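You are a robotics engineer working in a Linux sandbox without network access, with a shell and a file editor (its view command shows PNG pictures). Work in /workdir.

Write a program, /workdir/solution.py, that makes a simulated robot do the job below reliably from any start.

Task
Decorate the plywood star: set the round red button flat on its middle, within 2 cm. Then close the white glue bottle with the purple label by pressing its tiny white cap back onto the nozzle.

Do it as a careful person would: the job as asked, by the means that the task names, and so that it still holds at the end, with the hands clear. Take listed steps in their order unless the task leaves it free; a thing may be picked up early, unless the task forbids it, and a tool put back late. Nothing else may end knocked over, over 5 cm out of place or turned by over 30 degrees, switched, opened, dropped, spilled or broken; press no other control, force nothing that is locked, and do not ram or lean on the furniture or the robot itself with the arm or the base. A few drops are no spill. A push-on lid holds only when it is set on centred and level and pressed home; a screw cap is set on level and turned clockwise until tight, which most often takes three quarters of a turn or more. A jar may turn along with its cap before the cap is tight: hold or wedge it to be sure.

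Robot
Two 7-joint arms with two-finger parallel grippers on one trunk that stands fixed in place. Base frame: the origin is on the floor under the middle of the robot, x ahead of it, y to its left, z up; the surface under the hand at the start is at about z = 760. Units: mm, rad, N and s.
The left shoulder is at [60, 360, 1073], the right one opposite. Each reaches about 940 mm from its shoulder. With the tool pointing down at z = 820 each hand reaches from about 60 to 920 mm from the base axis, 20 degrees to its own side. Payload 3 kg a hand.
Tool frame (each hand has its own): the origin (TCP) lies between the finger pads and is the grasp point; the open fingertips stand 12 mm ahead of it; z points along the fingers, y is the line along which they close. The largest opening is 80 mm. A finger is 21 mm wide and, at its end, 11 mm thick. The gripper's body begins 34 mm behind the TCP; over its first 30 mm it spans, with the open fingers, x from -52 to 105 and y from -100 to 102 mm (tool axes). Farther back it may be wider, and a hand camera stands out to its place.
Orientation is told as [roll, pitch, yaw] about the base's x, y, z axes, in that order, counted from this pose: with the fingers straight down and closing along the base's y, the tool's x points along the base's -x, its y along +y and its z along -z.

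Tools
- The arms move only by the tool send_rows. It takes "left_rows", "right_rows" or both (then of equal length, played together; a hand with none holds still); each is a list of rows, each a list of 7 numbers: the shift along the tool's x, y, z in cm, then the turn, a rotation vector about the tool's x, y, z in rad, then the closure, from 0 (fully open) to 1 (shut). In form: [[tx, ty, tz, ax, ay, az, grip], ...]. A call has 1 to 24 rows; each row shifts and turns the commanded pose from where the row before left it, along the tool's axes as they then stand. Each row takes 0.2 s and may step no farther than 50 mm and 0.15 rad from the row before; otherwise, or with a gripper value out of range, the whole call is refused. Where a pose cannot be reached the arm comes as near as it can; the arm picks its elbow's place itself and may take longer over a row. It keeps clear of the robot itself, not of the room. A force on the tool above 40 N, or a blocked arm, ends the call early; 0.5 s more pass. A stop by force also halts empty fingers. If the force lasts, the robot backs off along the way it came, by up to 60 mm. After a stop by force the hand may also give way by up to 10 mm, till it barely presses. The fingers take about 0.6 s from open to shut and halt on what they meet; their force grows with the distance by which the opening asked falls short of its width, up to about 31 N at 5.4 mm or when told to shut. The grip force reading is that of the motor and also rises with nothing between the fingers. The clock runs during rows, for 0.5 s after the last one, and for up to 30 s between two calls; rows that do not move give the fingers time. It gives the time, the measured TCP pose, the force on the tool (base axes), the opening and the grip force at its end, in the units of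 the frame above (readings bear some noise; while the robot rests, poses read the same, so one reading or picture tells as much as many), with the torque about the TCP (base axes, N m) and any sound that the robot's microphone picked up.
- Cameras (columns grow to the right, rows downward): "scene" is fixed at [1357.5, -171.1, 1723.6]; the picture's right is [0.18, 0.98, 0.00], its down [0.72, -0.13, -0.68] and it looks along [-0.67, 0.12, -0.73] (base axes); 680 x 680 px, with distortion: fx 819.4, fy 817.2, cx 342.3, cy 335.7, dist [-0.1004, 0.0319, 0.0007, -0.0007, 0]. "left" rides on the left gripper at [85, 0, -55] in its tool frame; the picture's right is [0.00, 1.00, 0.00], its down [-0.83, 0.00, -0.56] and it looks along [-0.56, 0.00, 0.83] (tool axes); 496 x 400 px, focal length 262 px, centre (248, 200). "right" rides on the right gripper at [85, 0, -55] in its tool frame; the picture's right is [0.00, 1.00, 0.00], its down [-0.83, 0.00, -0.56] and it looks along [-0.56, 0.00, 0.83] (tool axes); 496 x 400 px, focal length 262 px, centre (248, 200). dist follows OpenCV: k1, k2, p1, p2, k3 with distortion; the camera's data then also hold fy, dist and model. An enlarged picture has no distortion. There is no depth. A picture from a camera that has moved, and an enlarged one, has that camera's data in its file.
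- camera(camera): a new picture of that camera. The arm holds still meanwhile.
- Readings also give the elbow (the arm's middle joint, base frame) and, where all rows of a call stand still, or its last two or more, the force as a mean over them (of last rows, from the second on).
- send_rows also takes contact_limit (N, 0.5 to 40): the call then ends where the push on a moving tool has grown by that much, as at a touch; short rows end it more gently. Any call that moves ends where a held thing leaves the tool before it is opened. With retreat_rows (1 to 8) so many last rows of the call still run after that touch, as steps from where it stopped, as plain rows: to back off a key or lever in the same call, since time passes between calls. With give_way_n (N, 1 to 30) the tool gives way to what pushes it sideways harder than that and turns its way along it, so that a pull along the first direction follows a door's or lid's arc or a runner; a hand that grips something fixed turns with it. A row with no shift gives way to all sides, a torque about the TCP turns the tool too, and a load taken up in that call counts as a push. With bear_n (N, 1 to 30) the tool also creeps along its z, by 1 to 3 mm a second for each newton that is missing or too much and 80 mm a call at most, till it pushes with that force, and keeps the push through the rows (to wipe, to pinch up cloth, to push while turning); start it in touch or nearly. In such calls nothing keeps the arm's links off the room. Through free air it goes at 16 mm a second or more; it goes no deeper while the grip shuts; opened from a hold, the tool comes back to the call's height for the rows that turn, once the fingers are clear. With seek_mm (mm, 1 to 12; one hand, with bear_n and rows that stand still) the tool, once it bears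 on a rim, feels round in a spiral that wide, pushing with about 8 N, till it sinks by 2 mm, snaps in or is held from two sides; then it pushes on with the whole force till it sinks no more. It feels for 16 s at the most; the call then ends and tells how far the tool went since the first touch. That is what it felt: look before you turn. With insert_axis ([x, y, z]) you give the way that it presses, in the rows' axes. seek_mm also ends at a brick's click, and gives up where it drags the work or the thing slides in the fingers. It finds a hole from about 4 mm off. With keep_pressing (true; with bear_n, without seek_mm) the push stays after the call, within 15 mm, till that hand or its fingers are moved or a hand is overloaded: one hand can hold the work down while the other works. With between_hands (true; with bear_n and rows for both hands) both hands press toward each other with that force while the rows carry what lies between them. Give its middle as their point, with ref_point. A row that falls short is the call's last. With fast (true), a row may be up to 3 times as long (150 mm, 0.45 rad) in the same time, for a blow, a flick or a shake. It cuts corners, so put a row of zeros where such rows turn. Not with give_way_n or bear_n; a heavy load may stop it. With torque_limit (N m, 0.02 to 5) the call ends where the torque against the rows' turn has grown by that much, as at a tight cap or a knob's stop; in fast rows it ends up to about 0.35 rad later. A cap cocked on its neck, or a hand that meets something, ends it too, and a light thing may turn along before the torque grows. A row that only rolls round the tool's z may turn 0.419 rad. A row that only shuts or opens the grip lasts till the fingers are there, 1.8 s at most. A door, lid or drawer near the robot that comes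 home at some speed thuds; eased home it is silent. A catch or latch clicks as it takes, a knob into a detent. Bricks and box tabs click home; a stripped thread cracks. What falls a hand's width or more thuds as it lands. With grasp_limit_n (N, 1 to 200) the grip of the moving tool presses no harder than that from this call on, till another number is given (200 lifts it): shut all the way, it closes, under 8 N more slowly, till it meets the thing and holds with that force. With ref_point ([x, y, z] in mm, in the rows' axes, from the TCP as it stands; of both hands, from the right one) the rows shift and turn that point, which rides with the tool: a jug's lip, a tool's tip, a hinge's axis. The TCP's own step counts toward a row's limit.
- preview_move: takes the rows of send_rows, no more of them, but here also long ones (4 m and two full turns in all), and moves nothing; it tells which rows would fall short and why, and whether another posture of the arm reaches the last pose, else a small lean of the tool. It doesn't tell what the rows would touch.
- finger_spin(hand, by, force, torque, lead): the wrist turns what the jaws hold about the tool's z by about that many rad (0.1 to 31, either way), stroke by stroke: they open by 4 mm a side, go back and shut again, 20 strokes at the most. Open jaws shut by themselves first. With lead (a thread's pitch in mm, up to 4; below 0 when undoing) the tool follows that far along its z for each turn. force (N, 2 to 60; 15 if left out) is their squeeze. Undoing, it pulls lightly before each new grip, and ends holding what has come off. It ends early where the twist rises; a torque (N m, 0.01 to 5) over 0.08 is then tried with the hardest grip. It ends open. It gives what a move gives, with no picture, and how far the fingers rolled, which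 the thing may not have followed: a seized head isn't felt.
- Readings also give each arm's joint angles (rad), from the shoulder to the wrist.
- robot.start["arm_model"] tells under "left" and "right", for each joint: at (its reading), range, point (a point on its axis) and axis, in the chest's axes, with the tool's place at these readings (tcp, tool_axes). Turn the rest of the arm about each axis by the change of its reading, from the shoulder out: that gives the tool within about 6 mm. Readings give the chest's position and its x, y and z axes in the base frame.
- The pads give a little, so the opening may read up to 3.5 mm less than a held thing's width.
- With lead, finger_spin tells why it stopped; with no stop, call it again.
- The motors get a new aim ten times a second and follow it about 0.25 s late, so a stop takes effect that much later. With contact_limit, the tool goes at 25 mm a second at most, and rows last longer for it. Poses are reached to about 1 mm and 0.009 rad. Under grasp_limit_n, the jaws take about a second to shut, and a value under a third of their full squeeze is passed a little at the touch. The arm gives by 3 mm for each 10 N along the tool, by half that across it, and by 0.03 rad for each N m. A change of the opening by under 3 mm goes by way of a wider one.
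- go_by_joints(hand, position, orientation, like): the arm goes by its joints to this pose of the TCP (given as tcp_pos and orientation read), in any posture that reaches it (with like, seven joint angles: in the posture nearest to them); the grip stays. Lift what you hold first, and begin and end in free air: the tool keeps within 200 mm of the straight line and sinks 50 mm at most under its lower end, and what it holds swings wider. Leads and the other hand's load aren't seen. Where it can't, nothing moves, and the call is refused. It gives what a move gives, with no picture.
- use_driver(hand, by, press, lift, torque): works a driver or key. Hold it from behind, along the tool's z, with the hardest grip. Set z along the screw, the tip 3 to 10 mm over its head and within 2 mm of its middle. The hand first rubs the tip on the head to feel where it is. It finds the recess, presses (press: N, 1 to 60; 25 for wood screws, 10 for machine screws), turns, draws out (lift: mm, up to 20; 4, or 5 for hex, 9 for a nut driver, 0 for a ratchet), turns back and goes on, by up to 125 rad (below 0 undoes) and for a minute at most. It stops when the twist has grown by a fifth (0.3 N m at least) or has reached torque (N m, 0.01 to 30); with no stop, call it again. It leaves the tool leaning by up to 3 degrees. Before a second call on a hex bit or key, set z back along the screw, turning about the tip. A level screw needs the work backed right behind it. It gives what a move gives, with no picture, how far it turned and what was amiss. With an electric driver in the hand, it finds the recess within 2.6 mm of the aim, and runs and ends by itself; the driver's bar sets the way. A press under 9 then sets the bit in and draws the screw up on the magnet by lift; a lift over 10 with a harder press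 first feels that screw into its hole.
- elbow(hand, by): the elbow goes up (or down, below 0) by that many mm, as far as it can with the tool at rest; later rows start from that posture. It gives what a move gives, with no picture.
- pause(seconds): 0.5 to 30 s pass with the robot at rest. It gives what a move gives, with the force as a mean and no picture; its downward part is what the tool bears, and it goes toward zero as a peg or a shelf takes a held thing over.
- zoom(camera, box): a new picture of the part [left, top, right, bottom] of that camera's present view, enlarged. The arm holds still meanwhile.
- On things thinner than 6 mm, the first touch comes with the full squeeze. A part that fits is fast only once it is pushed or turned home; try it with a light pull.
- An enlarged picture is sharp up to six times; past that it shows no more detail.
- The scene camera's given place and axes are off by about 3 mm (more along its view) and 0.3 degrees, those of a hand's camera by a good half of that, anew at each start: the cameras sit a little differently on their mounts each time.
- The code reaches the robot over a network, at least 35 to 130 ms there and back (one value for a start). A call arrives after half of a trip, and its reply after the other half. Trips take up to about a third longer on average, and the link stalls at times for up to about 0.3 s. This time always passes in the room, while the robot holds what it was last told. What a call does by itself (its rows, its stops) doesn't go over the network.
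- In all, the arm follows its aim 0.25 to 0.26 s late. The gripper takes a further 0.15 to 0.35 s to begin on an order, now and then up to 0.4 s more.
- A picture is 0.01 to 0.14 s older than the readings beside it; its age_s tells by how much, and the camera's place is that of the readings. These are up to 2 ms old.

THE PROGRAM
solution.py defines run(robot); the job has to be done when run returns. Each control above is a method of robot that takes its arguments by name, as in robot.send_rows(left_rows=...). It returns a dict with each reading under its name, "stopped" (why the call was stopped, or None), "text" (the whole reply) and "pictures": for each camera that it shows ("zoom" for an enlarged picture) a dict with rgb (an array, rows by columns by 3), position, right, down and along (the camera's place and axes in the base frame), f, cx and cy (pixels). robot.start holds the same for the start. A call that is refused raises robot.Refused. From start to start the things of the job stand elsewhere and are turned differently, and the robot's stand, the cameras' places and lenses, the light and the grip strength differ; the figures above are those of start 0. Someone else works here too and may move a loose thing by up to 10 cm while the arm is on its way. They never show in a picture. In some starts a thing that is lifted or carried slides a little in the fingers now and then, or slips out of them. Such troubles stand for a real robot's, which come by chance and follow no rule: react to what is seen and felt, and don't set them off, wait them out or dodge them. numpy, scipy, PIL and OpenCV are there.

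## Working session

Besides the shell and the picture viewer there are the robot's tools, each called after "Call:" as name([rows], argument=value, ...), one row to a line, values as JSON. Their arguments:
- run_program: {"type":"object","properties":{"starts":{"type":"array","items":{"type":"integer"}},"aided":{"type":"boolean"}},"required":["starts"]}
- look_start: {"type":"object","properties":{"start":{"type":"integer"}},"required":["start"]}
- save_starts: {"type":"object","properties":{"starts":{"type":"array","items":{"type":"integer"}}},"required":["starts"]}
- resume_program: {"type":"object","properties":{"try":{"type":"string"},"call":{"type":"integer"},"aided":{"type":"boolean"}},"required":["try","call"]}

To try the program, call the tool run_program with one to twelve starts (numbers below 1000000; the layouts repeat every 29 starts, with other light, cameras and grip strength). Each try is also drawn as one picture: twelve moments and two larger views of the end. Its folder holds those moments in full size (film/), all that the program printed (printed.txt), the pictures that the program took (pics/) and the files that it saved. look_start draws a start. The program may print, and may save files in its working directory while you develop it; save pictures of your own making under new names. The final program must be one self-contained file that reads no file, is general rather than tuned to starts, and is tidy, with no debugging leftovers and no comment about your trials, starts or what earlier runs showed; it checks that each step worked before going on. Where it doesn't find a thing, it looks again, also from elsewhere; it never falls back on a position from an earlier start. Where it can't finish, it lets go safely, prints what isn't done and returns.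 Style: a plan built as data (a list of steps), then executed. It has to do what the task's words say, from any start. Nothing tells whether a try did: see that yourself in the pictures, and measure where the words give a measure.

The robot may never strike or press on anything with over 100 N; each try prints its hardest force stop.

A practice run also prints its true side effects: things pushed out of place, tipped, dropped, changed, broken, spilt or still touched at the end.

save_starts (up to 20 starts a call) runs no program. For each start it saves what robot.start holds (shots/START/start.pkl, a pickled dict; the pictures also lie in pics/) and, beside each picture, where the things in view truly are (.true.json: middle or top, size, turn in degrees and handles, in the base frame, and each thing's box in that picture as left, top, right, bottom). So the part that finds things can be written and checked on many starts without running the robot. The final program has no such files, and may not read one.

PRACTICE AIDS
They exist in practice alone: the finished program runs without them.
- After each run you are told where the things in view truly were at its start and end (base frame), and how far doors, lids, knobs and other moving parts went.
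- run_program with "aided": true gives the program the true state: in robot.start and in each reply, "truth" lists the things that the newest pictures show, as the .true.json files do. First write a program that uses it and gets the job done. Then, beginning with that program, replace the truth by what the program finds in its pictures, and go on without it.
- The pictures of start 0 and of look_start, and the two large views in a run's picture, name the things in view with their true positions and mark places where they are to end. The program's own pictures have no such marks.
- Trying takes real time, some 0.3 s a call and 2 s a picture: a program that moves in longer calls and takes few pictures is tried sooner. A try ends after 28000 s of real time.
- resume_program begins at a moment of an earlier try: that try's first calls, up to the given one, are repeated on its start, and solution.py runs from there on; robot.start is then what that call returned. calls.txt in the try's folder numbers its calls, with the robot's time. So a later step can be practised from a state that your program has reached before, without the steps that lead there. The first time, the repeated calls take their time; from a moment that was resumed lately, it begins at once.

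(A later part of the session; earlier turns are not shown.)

```bash
cd /workdir; cat dev/head.py dev/view.py dev/find.py
```

```text
import math
from collections import Counter
from dataclasses import dataclass
from functools import cached_property
from typing import Callable

import cv2
import numpy as np
from scipy import ndimage
from scipy.spatial.transform import Rotation

TABLE_Z = 761.0
UP = np.array([0.0, 0.0, 1.0])
TOOL_DOWN = np.diag([-1.0, 1.0, -1.0])


def heading(degrees):
    a = math.radians(degrees)
    return np.array([math.cos(a), math.sin(a), 0.0])


def azimuth(vector):
    return math.degrees(math.atan2(vector[1], vector[0]))


def at_height(point, z):
    return np.array([point[0], point[1], z], float)


def unit(vectors):
    return vectors / np.linalg.norm(vectors, axis=-1, keepdims=True)


def spread(a, b):
    """Horizontal distance."""
    return np.linalg.norm((np.asarray(a) - b)[..., :2], axis=-1)


def tool_frame(yaw, lean=0.0):
    """Tool axes: turned by yaw about the vertical, fingers swung by lean towards that heading."""
    return Rotation.from_euler("yz", [-lean, yaw], degrees=True).as_matrix() @ TOOL_DOWN


# ---------------------------------------------------------------- pictures

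EDGE_BINS = 12


class View:
    """A picture with the place of its camera."""

    def __init__(self, picture, white=1.0, on_hand=True):
        self.picture, self.white, self.on_hand = picture, white, on_hand
        rgb = picture["rgb"]
        self.eye = np.array(picture["position"], float)
        self.axes = np.array([picture["right"], picture["down"], picture["along"]], float)
        self.focal, self.centre = picture["f"], np.array([picture["cx"], picture["cy"]])
        self.size = np.array(rgb.shape[1::-1])
        if "dist" in picture:
            lens, ideal = (np.array([[self.focal, 0, self.centre[0]], [0, fy, self.centre[1]], [0, 0, 1]])
                           for fy in (picture.get("fy", self.focal), self.focal))
            rgb = cv2.undistort(rgb, lens, np.array(picture["dist"], float), None, ideal)
        self.rgb = rgb.astype(np.float32) / np.float32(white)

    def pixel(self, points):
        local = (points - self.eye) @ self.axes.T
        return self.centre + self.focal * local[..., :2] / np.maximum(local[..., 2:], 1.0)

    def ray(self, pixels):
        flat = (pixels - self.centre) / self.focal
        return flat @ self.axes[:2] + self.axes[2]

    def on_level(self, pixels, z):
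        rays = self.ray(pixels)
        return self.eye + rays * np.asarray((z - self.eye[2]) / np.minimum(rays[..., 2], -0.05))[..., None]

    def shows(self, pixels):
        return ((pixels >= 2) & (pixels <= self.size - 3)).all(axis=-1)

    def pixels_per_mm(self, point):
        return self.focal / ((point - self.eye) @ self.axes[2])

    def read(self, image, points):
        """The image's values where the points appear, and whether they are in the picture."""
        pixels = np.rint(self.pixel(points)).astype(int)
        shown = self.shows(pixels)
        pixels[~shown] = 0
        return image[pixels[..., 1], pixels[..., 0]], shown

    def clear_of_hand(self, points):
        """Whether the sight of these points passes the camera's own fingers."""
        local = (points - self.eye) @ self.axes.T
        return (local[..., 1] < 0.24 * local[..., 2]) | (not self.on_hand)

    def without_lines(self, pixels):
        """The same view with bright lines thinner than this wiped out."""
        view = View(self.picture, self.white, self.on_hand)
        brush = cv2.getStructuringElement(cv2.MORPH_ELLIPSE, (2 * round(pixels / 2) + 1,) * 2)
        view.rgb = cv2.morphologyEx(view.rgb, cv2.MORPH_OPEN, brush)
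        return view

    def tint(self, red, green, blue):
        return self.rgb @ np.float32([red, green, blue]) / (self.rgb.sum(axis=2) + 30)

    @cached_property
    def gradient(self):
        """Steps in relative brightness, from the colour channel that shows them best."""
        smooth = cv2.GaussianBlur(np.log(self.rgb + 25), (0, 0), 1.5)
        across, down = cv2.Sobel(smooth, -1, 1, 0) * 0.47, cv2.Sobel(smooth, -1, 0, 1) * 0.47
        channel = np.argmax(across ** 2 + down ** 2, axis=2)[..., None]
        return [np.take_along_axis(part, channel, 2)[..., 0] for part in (across, down)]

    @cached_property
    def edges(self):
        across, down = self.gradient
        weak = max(0.03, 2.5 * np.percentile(np.hypot(across, down), 25))
        steps = [(part * 4000).astype(np.int16) for part in (across, down)]
        return cv2.Canny(*steps, weak * 4000, weak * 8000, L2gradient=True) > 0

    @cached_property
    def edge_distance(self):
        """For each direction of the edge normal: pixels to the nearest such edge."""
        normal = np.arctan2(*self.gradient[::-1]) * EDGE_BINS / np.pi
        maps = []
        for k in range(EDGE_BINS):
            off = np.abs((normal - k + EDGE_BINS / 2) % EDGE_BINS - EDGE_BINS / 2)
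            maps.append(cv2.distanceTransform(np.uint8(~(self.edges & (off < 1.1))), cv2.DIST_L2, 5))
        return np.array(maps)


def white_of(picture):
    """The camera's colour cast, taking most of what it sees to be grey."""
    rgb = picture["rgb"].reshape(-1, 3).astype(float)
    rgb = rgb[(rgb.min(axis=1) > 50) & (rgb.max(axis=1) < 245)]
    return np.median(rgb / rgb.mean(axis=1, keepdims=True), axis=0) if len(rgb) > 1000 else np.ones(3)


def level_grid(centre, half, pitch, z):
    steps = np.arange(-half, half + pitch / 2, pitch)
    x, y = np.meshgrid(centre[0] + steps, centre[1] + steps, indexing="ij")
    return np.stack([x, y, np.full_like(x, z)], axis=-1)


# ---------------------------------------------------------------- turned shapes


@dataclass(frozen=True)
class Shape:
    """A turned thing: (height, radius) along its axis, the rings that show, and the part to match."""
    profile: tuple
    rings: tuple
    lowest: float = -math.inf
    spacing: float = 0.7

    def outline(self, place, axis, eye):
        """Points and tangents of the edges seen from the eye."""
        heights, radii = np.array(self.profile, float).T
        rise = (eye - place) @ axis
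        away = np.linalg.norm(eye - place - rise * axis)
        front = (eye - place - rise * axis) / away
        points, tangents = [], []
        for height, radius in self.rings:
            angle = np.arange(0, 2 * np.pi, self.spacing / radius)
            points.append(np.c_[radius * np.cos(angle), radius * np.sin(angle), np.full_like(angle, height)])
            tangents.append(np.c_[-np.sin(angle), np.cos(angle), np.zeros_like(angle)])
        for (h0, r0), (h1, r1) in zip(self.profile, self.profile[1:]):
            slope = (r1 - r0) / (h1 - h0)
            cosine = (r0 + slope * (rise - h0)) / away
            along = np.arange(self.spacing / 2, h1 - h0, self.spacing)[:, None]
            for side in (1, -1) if abs(cosine) < 1 and h0 >= self.lowest else ():
                outward = np.array([cosine, side * math.sqrt(1 - cosine ** 2), 0.0])
                points.append(r0 * outward + h0 * UP + along * (slope * outward + UP))
                tangents.append(np.tile(slope * outward + UP, (len(along), 1)))
        points, tangents = np.vstack(points), np.vstack(tangents)
        sight = points[:, None] + unit([away, 0.0, rise] - points)[:, None] * np.geomspace(0.5, 120, 24)[:, None]
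        solid = np.interp(sight[..., 2], heights, radii, left=0, right=0)
        seen = (np.hypot(sight[..., 0], sight[..., 1]) > solid - 0.15).all(axis=1)
        frame = np.array([front, np.cross(axis, front), axis])
        return place + points[seen] @ frame, tangents[seen] @ frame


BOTTLE_RADIUS, BOTTLE_HEIGHT, COLLAR_HEIGHT = 17.0, 122.0, 99.0
CAP_RADIUS, CAP_LENGTH, CAP_BORE = 4.2, 10.6, 3.15
BOTTLE_PROFILE = ((0, 17.2), (72.5, 17.2), (79.5, 15), (85.9, 10.6), (98.5, 10.6), (98.6, 4.85), (121.2, 1.5), (122, 1))
CAP_PROFILE = ((-CAP_LENGTH / 2, CAP_RADIUS), (CAP_LENGTH / 2, CAP_RADIUS))
BOTTLE = Shape(BOTTLE_PROFILE, ((1.7, 17.2), (51.5, 17.2), (64.5, 17.2), (86, 10.6), (98.5, 10.6)), spacing=2.0)
NOZZLE = Shape(BOTTLE_PROFILE, ((98.5, 10.6), (121.2, 1.5)), lowest=98.6, spacing=0.7)
NECK = Shape(BOTTLE_PROFILE[:6] + ((110, 3.15),), ((86, 10.6), (98.5, 10.6), (98.6, 4.85)), lowest=85)
CAP = Shape(CAP_PROFILE, CAP_PROFILE)
CAP_MOUTH = Shape(CAP_PROFILE, ((CAP_LENGTH / 2 + 0.01, CAP_BORE),), lowest=math.inf, spacing=0.4)
CAP_SIZED_RING = Shape(((-0.1, 0.1), (0.1, 0.1)), ((0, 5.2),), lowest=math.inf, spacing=1.6)


@dataclass
class Match:
    place: np.ndarray
    axis: np.ndarray
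    score: float


def agreement(view, shape, place, axis, shifts, tolerance):
    """For each shift of the shape: the share of its outline that lies on edges of the picture."""
    points, tangents = shape.outline(place, axis, view.eye)
    along = view.pixel(points + 0.1 * tangents) - view.pixel(points)
    bins = np.rint(np.arctan2(along[:, 0], -along[:, 1]) * EDGE_BINS / np.pi).astype(int) % EDGE_BINS
    weights = np.linalg.norm(along, axis=1)
    pixels = np.rint(view.pixel(points + shifts[:, None])).astype(int)
    shown = view.shows(pixels)
    pixels[~shown] = 0
    width = max(1.0, tolerance * view.pixels_per_mm(points.mean(axis=0)))
    near = np.exp(-0.5 * (view.edge_distance[bins, pixels[..., 1], pixels[..., 0]] / width) ** 2)
    return (near * shown) @ weights / np.maximum(shown @ weights, 0.6 * weights.sum())


def lattice(spans, step):
    """Shifts that fill the given half-spans (vectors) about a step apart."""
    ticks = [np.linspace(-1, 1, 2 * math.ceil(np.linalg.norm(span) / step) + 1) for span in spans]
    return np.stack(np.meshgrid(*ticks), axis=-1).reshape(-1, len(spans)) @ np.array(spans)


def match_shape(views, shape, place, spans, step, axis=UP, hinge=None, swing=0.0, finest=0.25):
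    """Best pose of a shape: shifted within the spans, and swung about the hinge by up to so many degrees."""
    best, turn_step = Match(np.array(place, float), axis, 0.0), 15.0
    while True:
        shifts, found = lattice(spans, step), []
        for angle in np.arange(-swing, swing + 0.01, turn_step) if swing else (0.0,):
            turned = Rotation.from_rotvec(hinge * angle, degrees=True).apply(best.axis) if swing else axis
            scores = np.mean([agreement(v, shape, best.place, turned, shifts, 0.7 * step) for v in views], axis=0)
            found.append(Match(best.place + shifts[scores.argmax()], turned, scores.max()))
        best = max(found, key=lambda match: match.score)
        if step <= finest:
            return best
        spans = [unit(np.array(span, float)) * 1.5 * step for span in spans]
        step, swing, turn_step = step / 2, swing and turn_step, turn_step / 2


# ---------------------------------------------------------------- finding the things

AHEAD, LEFT = heading(0), heading(90)
BUTTON_RADIUS, BUTTON_HEIGHT = 10.8, 4.0
STAR_TIP, STAR_NOTCH, STAR_HEIGHT = 50.0, 27.5, 4.0


def on_table(points):
    return (points[..., 0] > 200) & (points[..., 0] < 1100) & (np.abs(points[..., 1]) < 800)


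def match_patch(view, tint, floor, z, pairs, turns, pitch):
    """Where a flat figure of this tint lies: pairs of points just inside and outside its edge must differ."""
    tint = cv2.GaussianBlur(tint, (0, 0), 0.8)
    rows, columns = np.nonzero(ndimage.binary_fill_holes(tint > floor))
    centres = view.on_level(np.c_[columns, rows], z)
    centres = np.unique(np.rint(centres[on_table(centres)] / pitch), axis=0) * pitch
    if not len(centres):
        return None
    centres[:, 2] = z

    def contrast(places, turn):
        values, shown = view.read(tint, places[:, None, None] + Rotation.from_rotvec(UP * turn, degrees=True)
                                  .apply(pairs.reshape(-1, 3)).reshape(pairs.shape))
        steps = np.clip((values[..., 0] - 1.5 * values[..., 1].clip(0)) / floor, 0, 1) * shown.all(axis=-1)
        return steps.mean(axis=1)

    scores = np.array([contrast(centres, turn) for turn in turns])
    turn, place = np.unravel_index(scores.argmax(), scores.shape)
    places = centres[place] + lattice([6 * AHEAD, 6 * LEFT], 0.75)
    scores = contrast(places, turns[turn])
    return Match(places[scores > scores.max() - 0.03].mean(axis=0), heading(turns[turn]), scores.max())


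def find_button(view, level=TABLE_Z):
    redness = np.minimum(view.tint(1, -1, 0), view.tint(1, 0, -1)) - np.abs(view.tint(0, 1, -1))
    pairs = np.array([[heading(a) * 8.5, heading(a) * 15.0] for a in range(0, 360, 15)])
    match = match_patch(view, redness, 0.12, level + BUTTON_HEIGHT / 2, pairs, [0.0], 2.0)
    return match if match and match.score > 0.9 else None


def find_star(view):
    tan = np.minimum(view.tint(1, 0, -1), 2.5 * view.tint(0, 1, -1))
    corners = np.array([heading(36 * k) * (STAR_NOTCH if k % 2 else STAR_TIP) for k in range(11)])
    sides = np.diff(corners, axis=0)
    outward = unit(np.cross(sides, UP))
    pairs = np.vstack([np.stack([corners[:-1] + share * sides + gap * outward for gap in (-3.5, 3.5)], axis=1)
                       for share in (0.25, 0.5, 0.75)])
    match = match_patch(view, tan, 0.035, TABLE_Z + STAR_HEIGHT, pairs, np.arange(0, 72, 6.0), 3.0)
    return match if match and match.score > 0.82 else None


def find_bottle(view):
    """The foot of the upright bottle, looked for behind each purple patch."""
    purple = cv2.GaussianBlur(np.minimum(view.tint(0, -1, 1), 3 * view.tint(1, -1, 0)), (0, 0), 1.0) > 0.1
    _, _, stats, centres = cv2.connectedComponentsWithStats(np.uint8(purple))
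    best = None
    for patch in 1 + np.argsort(-stats[1:, cv2.CC_STAT_AREA])[:2]:
        label = view.on_level(centres[patch], TABLE_Z + 27)
        if on_table(label) and stats[patch, cv2.CC_STAT_AREA] > 40 * view.pixels_per_mm(label) ** 2:
            foot = at_height(label + 12 * unit(at_height(label - view.eye, 0)), TABLE_Z + 1)
            match = match_shape([view], BOTTLE, foot, [30 * AHEAD, 30 * LEFT], 2.0, finest=1.0)
            best = match if best is None or match.score > best.score else best
    return best if best and best.score > 0.36 else None


def match_cap(view, place, level, finest):
    """The cap lying or standing near this place, whichever suits the picture better."""
    spans = [3 * AHEAD, 3 * LEFT]
    lying = match_shape([view], CAP, at_height(place, level + 1 + CAP_RADIUS), spans, 1.0, AHEAD, UP, 90, finest)
    standing = match_shape([view], CAP, at_height(place, level + 1 + CAP_LENGTH / 2), spans, 1.0, finest=finest)
    return max(lying, standing, key=lambda match: match.score)


def looks_white(view, place):
    inside = view.read(view.rgb, place + lattice([2.5 * AHEAD, 2.5 * LEFT], 0.7))[0].mean(axis=0)
    around = view.read(view.rgb, at_height(place, TABLE_Z) + [14 * heading(a) for a in range(0, 360, 15)])[0]
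    return np.ptp(inside) < 0.22 * inside.max() and inside.mean() > max(70.0, 0.6 * np.median(around))


def find_caps(view, centre, half, finest=0.5, level=TABLE_Z):
    """Small white cylinders on the table around the centre, the likeliest first."""
    view = view.without_lines(1.6 * view.pixels_per_mm(centre))
    middle = at_height(centre, level + 5)
    places = level_grid(middle, half, 1.5, middle[2])
    facing = unit(unit(view.eye - middle) + UP)
    roundness = agreement(view, CAP_SIZED_RING, middle, facing, (places - middle).reshape(-1, 3), 1.2)
    roundness = roundness.reshape(places.shape[:2]) * view.clear_of_hand(places)
    peaks = (roundness == ndimage.maximum_filter(roundness, 9)) & (roundness > 0.45)
    likely = [p for p in places[peaks][np.argsort(-roundness[peaks])] if looks_white(view, p)]
    return sorted((match_cap(view, p, level, finest) for p in likely[:10]), key=lambda match: -match.score)


def shows_bore(view, cap):
    """Whether the end that the cap's axis points to is the open one."""
    return agreement(view, CAP_MOUTH, cap.place, cap.axis, lattice([0.4 * AHEAD, 0.4 * LEFT], 0.2), 0.2).max() > 0.45


# ---------------------------------------------------------------- what else is on the table

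LOW_THINGS = TABLE_Z + 28


def tall_points(views):
    """Edge points that stand well above the table, from pictures taken a little apart."""
    levels = TABLE_Z + np.arange(-8.0, 200.0, 4.0)
    size = tuple(views[0].size)
    corners = np.float32([[0, 0], [size[0], 0], [size[0], size[1] / 2], [0, size[1] / 2]])
    pixels = np.stack(np.meshgrid(np.arange(size[0]), np.arange(size[1])), axis=-1)
    details = []
    for view in views:
        light = cv2.GaussianBlur(np.log(view.rgb.mean(axis=2) + 25), (0, 0), 0.8)
        details.append(light - cv2.GaussianBlur(light, (0, 0), 4))
    points = []
    for view, detail in zip(views, details):
        chosen = view.edges & view.clear_of_hand(view.on_level(pixels, TABLE_Z))
        costs = np.zeros((len(levels), chosen.sum()))
        for other, other_detail in zip(views, details):
            for k, z in enumerate(levels if other is not view else ()):
                warp = cv2.getPerspectiveTransform(corners, np.float32(other.pixel(view.on_level(corners, z))))
                moved = cv2.warpPerspective(other_detail, warp, size, flags=cv2.INTER_LINEAR | cv2.WARP_INVERSE_MAP)
                misfit, energy = (cv2.blur(a, (9, 9))[chosen] for a in ((moved - detail) ** 2, moved ** 2 + detail ** 2))
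                costs[k] += misfit / (energy + 5e-5) / (len(views) - 1)
        least, heights = costs.min(axis=0), levels[costs.argmin(axis=0)]
        rival = np.where(np.abs(levels[:, None] - heights) > 18, costs, 1.0).min(axis=0)
        sure = (least < 0.25) & (rival > 1.5 * least + 0.05) & (heights > LOW_THINGS)
        points.append(view.on_level(pixels[chosen][sure], heights[sure]))
    cells, counts = np.unique(np.rint(np.vstack(points) / 8) * 8, axis=0, return_counts=True)
    cells = cells[(counts >= 5) & on_table(cells)]
    return cells[(np.linalg.norm(cells[:, None] - cells, axis=2) < 20).sum(axis=1) >= 3]


class Ground:
    """How much each spot looks like a thing (1) rather than bare mat, paper or table top (0)."""

    def __init__(self, views, centre, half):
        grid = level_grid(centre, half, 1.0, TABLE_Z + 3)
        self.corner, self.map = grid[0, 0], np.ones(grid.shape[:2])
        for view in views:
            view = view.without_lines(2.0 * view.pixels_per_mm(centre))
            rgb, shown = view.read(np.uint8(view.rgb.clip(0, 255)), grid)
            fine, broad = (cv2.medianBlur(rgb, size) + 25.0 for size in (5, 41))
            contrast = np.abs(np.log(fine / broad)).max(axis=2) / 0.35
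            colour = (np.ptp(fine, axis=2) / fine.sum(axis=2) - 0.05) / 0.03
            rims = view.read(ndimage.distance_transform_edt(~view.edges), grid)[0] < 2 * view.pixels_per_mm(centre)
            rims &= broad.mean(axis=2) > 0.6 * np.percentile(broad, 95)
            things = np.maximum(np.maximum(contrast, colour).clip(0, 1) ** 2, 0.4 * rims)
            self.map = np.minimum(self.map, np.where(shown & view.clear_of_hand(grid), things, 1.0))

    def clutter(self, points):
        cells = np.rint(points - self.corner)[..., :2].astype(int).clip(0, len(self.map) - 1)
        return self.map[cells[..., 0], cells[..., 1]]
```

```bash
cd /workdir; cat dev/motion.py; sed -n 1,260p dev/job.py
```

```text
# ---------------------------------------------------------------- arms and cameras

CAMERA_IN_TOOL = np.array([85.0, 0.0, -55.0])
SIGHT_IN_TOOL = np.array([-0.563, 0.0, 0.826])
FINGER_LENGTH, FINGER_WIDTH, FINGER_THICKNESS = 12.0, 21.0, 11.0
HAND_BOXES = np.array([[[-35, -103, -250], [35, 103, -34]],
                       [[-55, -30, -250], [108, 30, -34]],
                       [[-12, -45, -34], [12, 45, FINGER_LENGTH]]], float)


class Setback(Exception):
    """A step has not worked out and the plan has to go back."""


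def hand_gaps(points, tcp, axes):
    """Distance of each point from the hand; below zero inside it."""
    local = ((points - tcp) @ axes)[..., None, :]
    return np.maximum(HAND_BOXES[:, 0] - local, local - HAND_BOXES[:, 1]).max(axis=-1).min(axis=-1)


def pinch_pose(place, level, yaw, lean):
    """The TCP at which the fingertips touch the level with a small thing at this place between them."""
    axes = tool_frame(yaw, lean)
    pinch = axes @ [6.5 * np.sign(lean), 0.0, 9.0]
    return at_height(place - pinch, level + FINGER_LENGTH * abs(axes[2, 2]) + FINGER_WIDTH / 2 * abs(axes[2, 0]))


class Camera:
    def __init__(self, robot, name, arm=None):
        self.robot, self.name, self.arm = robot, name, arm
        picture = robot.start["pictures"][name]
        self.white = white_of(picture)
        self.first = View(picture, self.white, arm is not None)
        self.first_pose = (arm.position, arm.axes) if arm else None

    def picture(self):
        return View(self.robot.camera(camera=self.name)["pictures"][self.name], self.white, self.first.on_hand)

    def close_up(self, point, half):
        """An enlarged picture that reaches this many mm to each side of the point."""
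        if self.arm:
            point = self.first_pose[0] + self.first_pose[1] @ self.arm.axes.T @ (point - self.arm.position)
        size = self.first.size
        reach = np.clip(half * self.first.pixels_per_mm(point), size[1] / 14, size[1] / 2)
        middle = self.first.pixel(point).clip(reach, size - reach)
        box = [int(v) for v in (*(middle - reach), *(middle + reach))]
        return View(self.robot.zoom(camera=self.name, box=box)["pictures"]["zoom"], self.white, self.first.on_hand)


class Arm:
    def __init__(self, robot, name, side):
        self.robot, self.name, self.side = robot, name, side
        self.reply = robot.start
        self.shoulder = np.array(robot.start["chest position"]) + [60.0, 360.0 * side, 0.0]
        self.rest = np.array([450.0, 380.0 * side, 1060.0])
        self.camera = Camera(robot, name, self)
        self.closure, self.yaw = 0.0, 0.0
        self._adopt_measured_pose()

    @property
    def position(self):
        return np.array(self.reply[self.name + "_tcp_pos"], float)

    @property
    def axes(self):
        return Rotation.from_euler("xyz", self.reply[self.name + "_orientation"]).as_matrix() @ TOOL_DOWN

    @property
    def width(self):
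        return self.reply[self.name + "_grip_width"]

    @property
    def holds(self):
        return self.closure == 1.0 and self.width > 4.0

    def bearing(self, point):
        return azimuth(point - self.shoulder)

    def yaws(self, point, around, every):
        """The yaws, so many degrees apart, that the wrist can take over this point."""
        middle = self.bearing(point) - 44 * self.side
        return [yaw for yaw in around + np.arange(-720, 721, every) if abs(yaw - middle) < 156]

    def reaches(self, tcp, yaw, lean, spare=0.0):
        forward = tool_frame(yaw, lean)[:, 2]
        wrist = tcp - 207 * forward - self.shoulder
        along = wrist @ forward
        return math.hypot(along, np.linalg.norm(wrist - along * forward) - 88) < 710 - spare

    def _adopt_measured_pose(self):
        self.aim, self.aim_axes = self.position, self.axes
        self.yaw += (azimuth(np.cross(self.aim_axes[:, 1], UP)) - self.yaw + 180) % 360 - 180
        self.lean = math.degrees(math.atan2(self.aim_axes[:, 2] @ heading(self.yaw), -self.aim_axes[2, 2]))

    def _send(self, rows, **options):
        self.reply = self.robot.send_rows(**{self.name + "_rows": [[float(v) for v in row] for row in rows]}, **options)
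        return self.reply["stopped"] or ""

    def move(self, goal, yaw=None, lean=None, step=35.0, touch=None):
        """Go in a straight line, so many mm a row. True if a push of `touch` newtons ended the move."""
        start, begin = self.aim, np.array([self.yaw, self.lean])
        way = np.array(goal, float) - start
        swing = np.array([self.yaw if yaw is None else yaw, self.lean if lean is None else lean]) - begin
        askew = Rotation.from_matrix(self.aim_axes @ tool_frame(*begin).T).as_rotvec(degrees=True)
        count = math.ceil(max(1, np.linalg.norm(way) / step, (np.linalg.norm(swing) + np.linalg.norm(askew)) / 7))
        options = {} if touch is None else {"contact_limit": float(touch)}
        for first in range(0, count, 24):
            rows, yaw_before = [], self.yaw
            for share in np.arange(first + 1, min(first + 24, count) + 1) / count:
                self.yaw, self.lean = begin + share * swing
                point = start + share * way
                axes = Rotation.from_rotvec((1 - share) * askew, degrees=True).as_matrix() @ tool_frame(self.yaw, self.lean)
                turn = Rotation.from_matrix(self.aim_axes.T @ axes).as_rotvec()
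                rows.append([*((point - self.aim) @ self.aim_axes / 10), *turn, self.closure])
                self.aim, self.aim_axes = point, axes
            stopped = self._send(rows, **options)
            if "as much as was asked" in stopped:
                self.aim = start + unit(way) * ((self.position - start) @ unit(way))
                return True
            slant = Rotation.from_matrix(self.aim_axes.T @ self.axes).magnitude()
            if stopped or np.linalg.norm(self.position - self.aim) > 8 or slant > 0.06:
                self.yaw = (yaw_before + self.yaw) / 2
                self._adopt_measured_pose()
                raise Setback(stopped or f"the {self.name} arm fell short")
        return False

    def settle(self, goal):
        """Go to the goal and correct what the readings show to be left over sideways."""
        self.move(self.aim + goal - self.position, step=4)
        for _ in range(4):
            if spread(self.position, goal) < 0.4:
                break
            self.move(self.aim + 0.7 * at_height(goal - self.position, 0))

    def feel_down(self, expected):
        """Lower the hand, ever slower, till it touches. Gives the height of the touch over the expected one."""
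        for above, step, touch in ((25, 5.0, 6.0), (5, 2.0, 3.0), (-7, 0.6, 2.5)):
            if self.aim[2] > expected + above and self.move(at_height(self.aim, expected + above), step=step, touch=touch):
                return self.position[2] - expected
        raise Setback("the hand met nothing to rest on")

    def open(self, width):
        self.closure = 1 - width / 80
        self._send([[0, 0, 0, 0, 0, 0, self.closure]])

    def grip(self, force):
        self.closure = 1.0
        self._send([[0, 0, 0, 0, 0, 0, self.closure]], grasp_limit_n=float(force))

    def expect_width(self, least, most, thing):
        if not least < self.width < most:
            raise Setback(f"the {thing} is not in the fingers")


# ---------------------------------------------------------------- the job

SAFE_Z, LOW_Z, LOOK_Z, SCAN_Z = 930.0, 805.0, 1000.0, 1085.0
LOOKOUTS = ((560, 130), (700, 130), (400, 130), (560, 420), (700, 420))
BUTTON_OPENING, BOTTLE_OPENING, CAP_OPENING = 36.0, 48.0, 22.0
BUTTON_WIDTHS, COLLAR_WIDTHS, CAP_WIDTHS = (17.0, 25.0), (17.0, 24.0), (6.0, 12.5)
BOTTLE_AXIS = np.array([(45, 17.2), (72, 17.2), (85, 13.0), (99, 10.6), (124, 4.5)])
BOTTLE_FOOT = np.array([radius * heading(a) for radius in (7, 14, 20, 25) for a in range(0, 360, 15)])
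COLLAR_GRIP, CAP_HOME = 100.0, 118.0
SIDE_TURN = ((30.0, 0.0), (65.0, -20.0), (105.0, -90.0))
SIDE_YAW, TURN_Z, WATCH_LEAN = SIDE_TURN[-1][0], 950.0, 30.0
TIPPING_LEANS = (15.0, -38.0)


def bottle_gap(foot, tcp, axes):
    return (hand_gaps(foot + BOTTLE_AXIS[:, :1] * UP, tcp, axes) - BOTTLE_AXIS[:, 1]).min()


def capping_place(foot):
    """The TCP of the sideways hand that holds the cap a little above the nozzle."""
    return foot + (BOTTLE_HEIGHT + 23) * UP + 7 * heading(SIDE_YAW)


def watching_place(foot):
    """The TCP of the other hand when its camera looks at the nozzle from the opposite side."""
    return foot + (BOTTLE_HEIGHT + 8) * UP - tool_frame(SIDE_YAW, WATCH_LEAN) @ (200 * SIGHT_IN_TOOL + CAMERA_IN_TOOL)


@dataclass
class Grasp:
    tcp: np.ndarray
    yaw: float
    lean: float
    for_capping: bool = False


class Job:
    """The right hand sets the button; the left one handles bottle and cap while the right camera watches."""

    def __init__(self, robot):
        self.left, self.right = Arm(robot, "left", 1), Arm(robot, "right", -1)
        self.scene = Camera(robot, "scene")
        self.tall, self.scanned, self.snags = np.empty((0, 3)), [], []
        self.star = self.button = self.bottle = self.bottle_home = self.cap = self.grasp = self.ground = None
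        self.snapped = self.capped = False
        for camera in (self.left.camera, self.right.camera, self.scene):
            for name, finder in (("star", find_star), ("button", find_button), ("bottle", find_bottle)):
                match = finder(camera.first)
                if match:
                    setattr(self, name, match.place)

    # ------------------------------------------------------------ getting about

    def room(self, tcp, yaw, lean, with_bottle=True):
        """The hand's least distance from anything tall."""
        axes = tool_frame(yaw, lean)
        gap = hand_gaps(self.tall, tcp, axes).min(initial=100.0)
        return min(gap, bottle_gap(self.bottle, tcp, axes)) if with_bottle and self.bottle is not None else gap

    def rise(self, arm, z):
        sideways = arm.lean < -45
        z = max(z, TURN_Z) if sideways else z
        if arm.aim[2] < z - 1:
            arm.move(at_height(arm.aim, z), step=20)
        for yaw, lean in reversed(SIDE_TURN[:-1]) if sideways else ():
            arm.move(arm.aim, yaw, lean)

    def retire(self, arm):
        if np.linalg.norm(arm.aim - arm.rest) > 1:
            self.rise(arm, SAFE_Z)
            arm.move(arm.rest, 0, 0)

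    def travel(self, arm, goal, yaw, lean, lowest=SAFE_Z):
        """With the other arm out of the way: up, across at a height that clears everything, and gently down."""
        self.retire(self.left if arm is self.right else self.right)
        if arm.lean < -45:
            self.rise(arm, TURN_Z)
        path = np.linspace([*arm.aim[:2], arm.yaw, arm.lean], [*goal[:2], yaw, lean], 24)
        height = max(lowest, goal[2])
        while height < LOOK_Z and min(self.room(at_height(p, height), p[2], p[3]) for p in path) < 25:
            height += 25
        self.rise(arm, height)
        arm.move(at_height(goal, height), yaw, lean)
        if height > goal[2] + 1 and arm.move(goal, step=5, touch=6):
            self.tall = np.vstack([self.tall, arm.position + [[0, 0, 34]]])
            raise Setback("something is in the hand's way")

    def look_down(self, arm, point, z, yaw=None):
        """Hold the hand over the point, or as near to that as the arm reaches."""
        yaw = arm.bearing(point) if yaw is None else yaw
        tcp = at_height(point, z)
        while not arm.reaches(tcp, yaw, 0, spare=5):
            tcp = tcp - 5 * heading(arm.bearing(tcp))
        self.travel(arm, tcp, yaw, 0)

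    # ------------------------------------------------------------ looking

    def sights(self, arm, near):
        if near is not None:
            self.look_down(arm, near - 40 * heading(arm.bearing(near)), LOOK_Z)
            yield arm.camera.picture()
        for looker in (arm, self.left if arm is self.right else self.right):
            self.retire(self.left)
            self.retire(self.right)
            yield self.scene.picture()
            for ahead, aside in LOOKOUTS:
                self.look_down(looker, np.array([ahead, aside * looker.side, 0.0]), SCAN_Z, 0.0)
                yield looker.camera.picture()

    def seek(self, finder, thing, arm, near):
        """Look for a thing where it was last, then from one place after another."""
        for view in self.sights(arm, near):
            match = finder(view)
            if match:
                return match.place
        raise Setback(f"the {thing} is nowhere to be seen")

    def scan(self, arm, point):
        """Learn from three pictures what stands tall around the point."""
        yaw = arm.bearing(point)
        distance = min(spread(point, arm.shoulder) - 55, 700)
        lean = np.clip((spread(point, arm.shoulder) - 55 - distance) / 8, 0, 15)
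        views = []
        for back, aside in ((50, 0), (0, -35), (0, 35)):
            tcp = arm.shoulder + (distance - back) * heading(yaw) + aside * heading(yaw + 90)
            self.travel(arm, at_height(tcp, SCAN_Z), yaw, lean)
            views.append(arm.camera.picture())
        bottle = find_bottle(views[-1])
        if bottle:
            self.bottle = bottle.place
        points = tall_points(views)
        self.tall = np.vstack([self.tall, points if self.bottle is None else points[spread(points, self.bottle) > 35]])
        self.scanned.append(point)
        return views

    def scan_once(self, arm, point):
        if all(spread(point, done) > 70 for done in self.scanned):
            self.scan(arm, point)

    # ------------------------------------------------------------ pinching small things

    def level_at(self, place):
        """The table's height, or that of a raised surface which the fingers have met twice at this place."""
        heights = sorted(height for where, _, height in self.snags if spread(where, place) < 25)
        return next((low for low, high in zip(heights, heights[1:]) if high - low < 2 and low > TABLE_Z + 4), TABLE_Z)

    def choose_grasp(self, arm, place, yaws, leans, opening=0.0, ground=None, with_bottle=True):
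        """The reachable pose with most room for the hand and least under the fingers; None if none has room."""
        tips = lattice([(FINGER_WIDTH / 2 + 4) * AHEAD, (FINGER_THICKNESS / 2 + 4) * LEFT], 1.5)
        tips = np.vstack([tips + side * (opening + FINGER_THICKNESS) / 2 * LEFT for side in (1, -1)])
        options = []
        for yaw in yaws:
            cost = abs(yaw - arm.yaw) / 600
            cost += 3 * sum(spread(where, place) < 15 and abs((yaw - tried + 90) % 180 - 90) < 25
                            for where, tried, _ in self.snags)
            if ground:
                cost += 12 * ground.clutter(place + Rotation.from_rotvec(yaw * UP, degrees=True).apply(tips)).mean()
            for lean in leans:
                tcp = pinch_pose(place, self.level_at(place), yaw, lean)
                room = self.room(tcp, yaw, lean, with_bottle)
                if room > 4 and arm.reaches(tcp, yaw, lean):
                    options.append((cost + abs(lean) / 15 + max(0, 35 - room) / 10, Grasp(tcp, yaw, lean)))
        return min(options, key=lambda option: option[0])[1] if options else None

    def pinch(self, arm, place, yaw, widths, thing):
        """From just above: rest the fingertips on the table around the thing, close them and lift it."""
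        level = self.level_at(place)
        tcp = pinch_pose(place, level, yaw, arm.lean)
        arm.move(at_height(tcp, arm.aim[2]), yaw)
        early = arm.feel_down(tcp[2])
        if early > 5:
            self.snags.append((place, yaw, level + early))
            raise Setback(f"a finger came down on something beside the {thing}")
        arm.move(arm.aim + 0.3 * UP)
        arm.grip(12)
        if not widths[0] < arm.width < widths[1]:
            self.snags.append((place, yaw, level))
            arm.open(arm.width + 14)
            raise Setback(f"the fingers missed the {thing}")
        arm.move(arm.aim + 18 * UP, step=8)
        arm.expect_width(*widths, thing)

    # ------------------------------------------------------------ the button

    def find_the_star(self):
        if self.star is None or self.scanned:
            self.star = self.seek(find_star, "star", self.right, self.star)
        self.scan_once(self.right, self.star)

    def find_the_button(self):
        if self.button is None or len(self.scanned) > 1:
            self.button = self.seek(find_button, "button", self.right, self.button)
        self.scan_once(self.right, self.button)

    def see_button(self, half):
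        view = self.right.camera.close_up(self.button, half)
        match = find_button(view, self.level_at(self.button))
        if not match or spread(match.place, self.button) > half / 2.5:
            raise Setback("the button is not where it was")
        self.button = match.place
        return view

    def pick_button(self):
        arm = self.right
        arm.open(BUTTON_OPENING)
        self.look_down(arm, self.button, SAFE_Z)
        ground = Ground([self.see_button(80)], self.button, 70)
        grasp = self.choose_grasp(arm, self.button, arm.yaws(self.button, 0, 10), (0, 12, -12, -22), BUTTON_OPENING, ground)
        if not grasp:
            raise Setback("the hand cannot get at the button")
        self.travel(arm, grasp.tcp + 55 * UP, grasp.yaw, grasp.lean)
        self.see_button(35)
        self.pinch(arm, self.button, grasp.yaw, BUTTON_WIDTHS, "button")

    def set_button(self):
        arm = self.right
        spot = self.choose_grasp(arm, self.star, arm.yaws(self.star, 0, 10), (0, 6, -6, 12, -12, 18, -22, -32))
        if not spot:
            raise Setback("the hand cannot get at the star")
        self.travel(arm, spot.tcp + 55 * UP, spot.yaw, spot.lean, lowest=LOW_Z)
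        arm.expect_width(*BUTTON_WIDTHS, "button")
        star = find_star(arm.camera.close_up(self.star, 70))
        if not star or spread(star.place, self.star) > 18:
            raise Setback("the star is not where it was")
        self.star = self.button = star.place
        tcp = at_height(self.star - arm.axes @ [0, 0, 10], pinch_pose(self.star, self.star[2], spot.yaw, spot.lean)[2])
        arm.move(at_height(tcp, arm.aim[2]))
        if arm.feel_down(tcp[2]) > 14:
            raise Setback("the hand came down on something over the star")
        arm.open(BUTTON_OPENING)
        arm.move(arm.aim + 55 * UP, step=12)
        self.check_button(arm.camera.close_up(self.star, 70))

    def check_button(self, view):
        button, star = find_button(view, TABLE_Z + STAR_HEIGHT), find_star(view)
        if not (button and star and spread(button.place, star.place) < 12):
            raise Setback("the button does not lie flat on the middle of the star")

    # ------------------------------------------------------------ the bottle

    def see_bottle(self):
        """With the hand above the bottle: note where exactly it stands."""
        match = find_bottle(self.left.camera.close_up(self.bottle + 70 * UP, 75))
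        if not match or spread(match.place, self.bottle) > 25:
            raise Setback("the bottle is not where it was")
        self.bottle = match.place

    def track_clutter(self, goal):
        """The most clutter that the bottle's foot would pass over on its way to the goal."""
        track = np.linspace(self.bottle, goal, 12)[1:, None] + 0.8 * BOTTLE_FOOT
        return (self.ground.clutter(track) * (spread(track, self.bottle) > 24)).mean(axis=1).max()

    def move_bottle(self, goal):
        """Carry it by the collar, just clear of the table and along the gap between the fingers."""
        arm = self.left
        arm.open(BOTTLE_OPENING)
        for _ in range(5):
            yaws = arm.yaws((self.bottle + goal) / 2, azimuth(goal - self.bottle), 180) or [arm.yaw]
```

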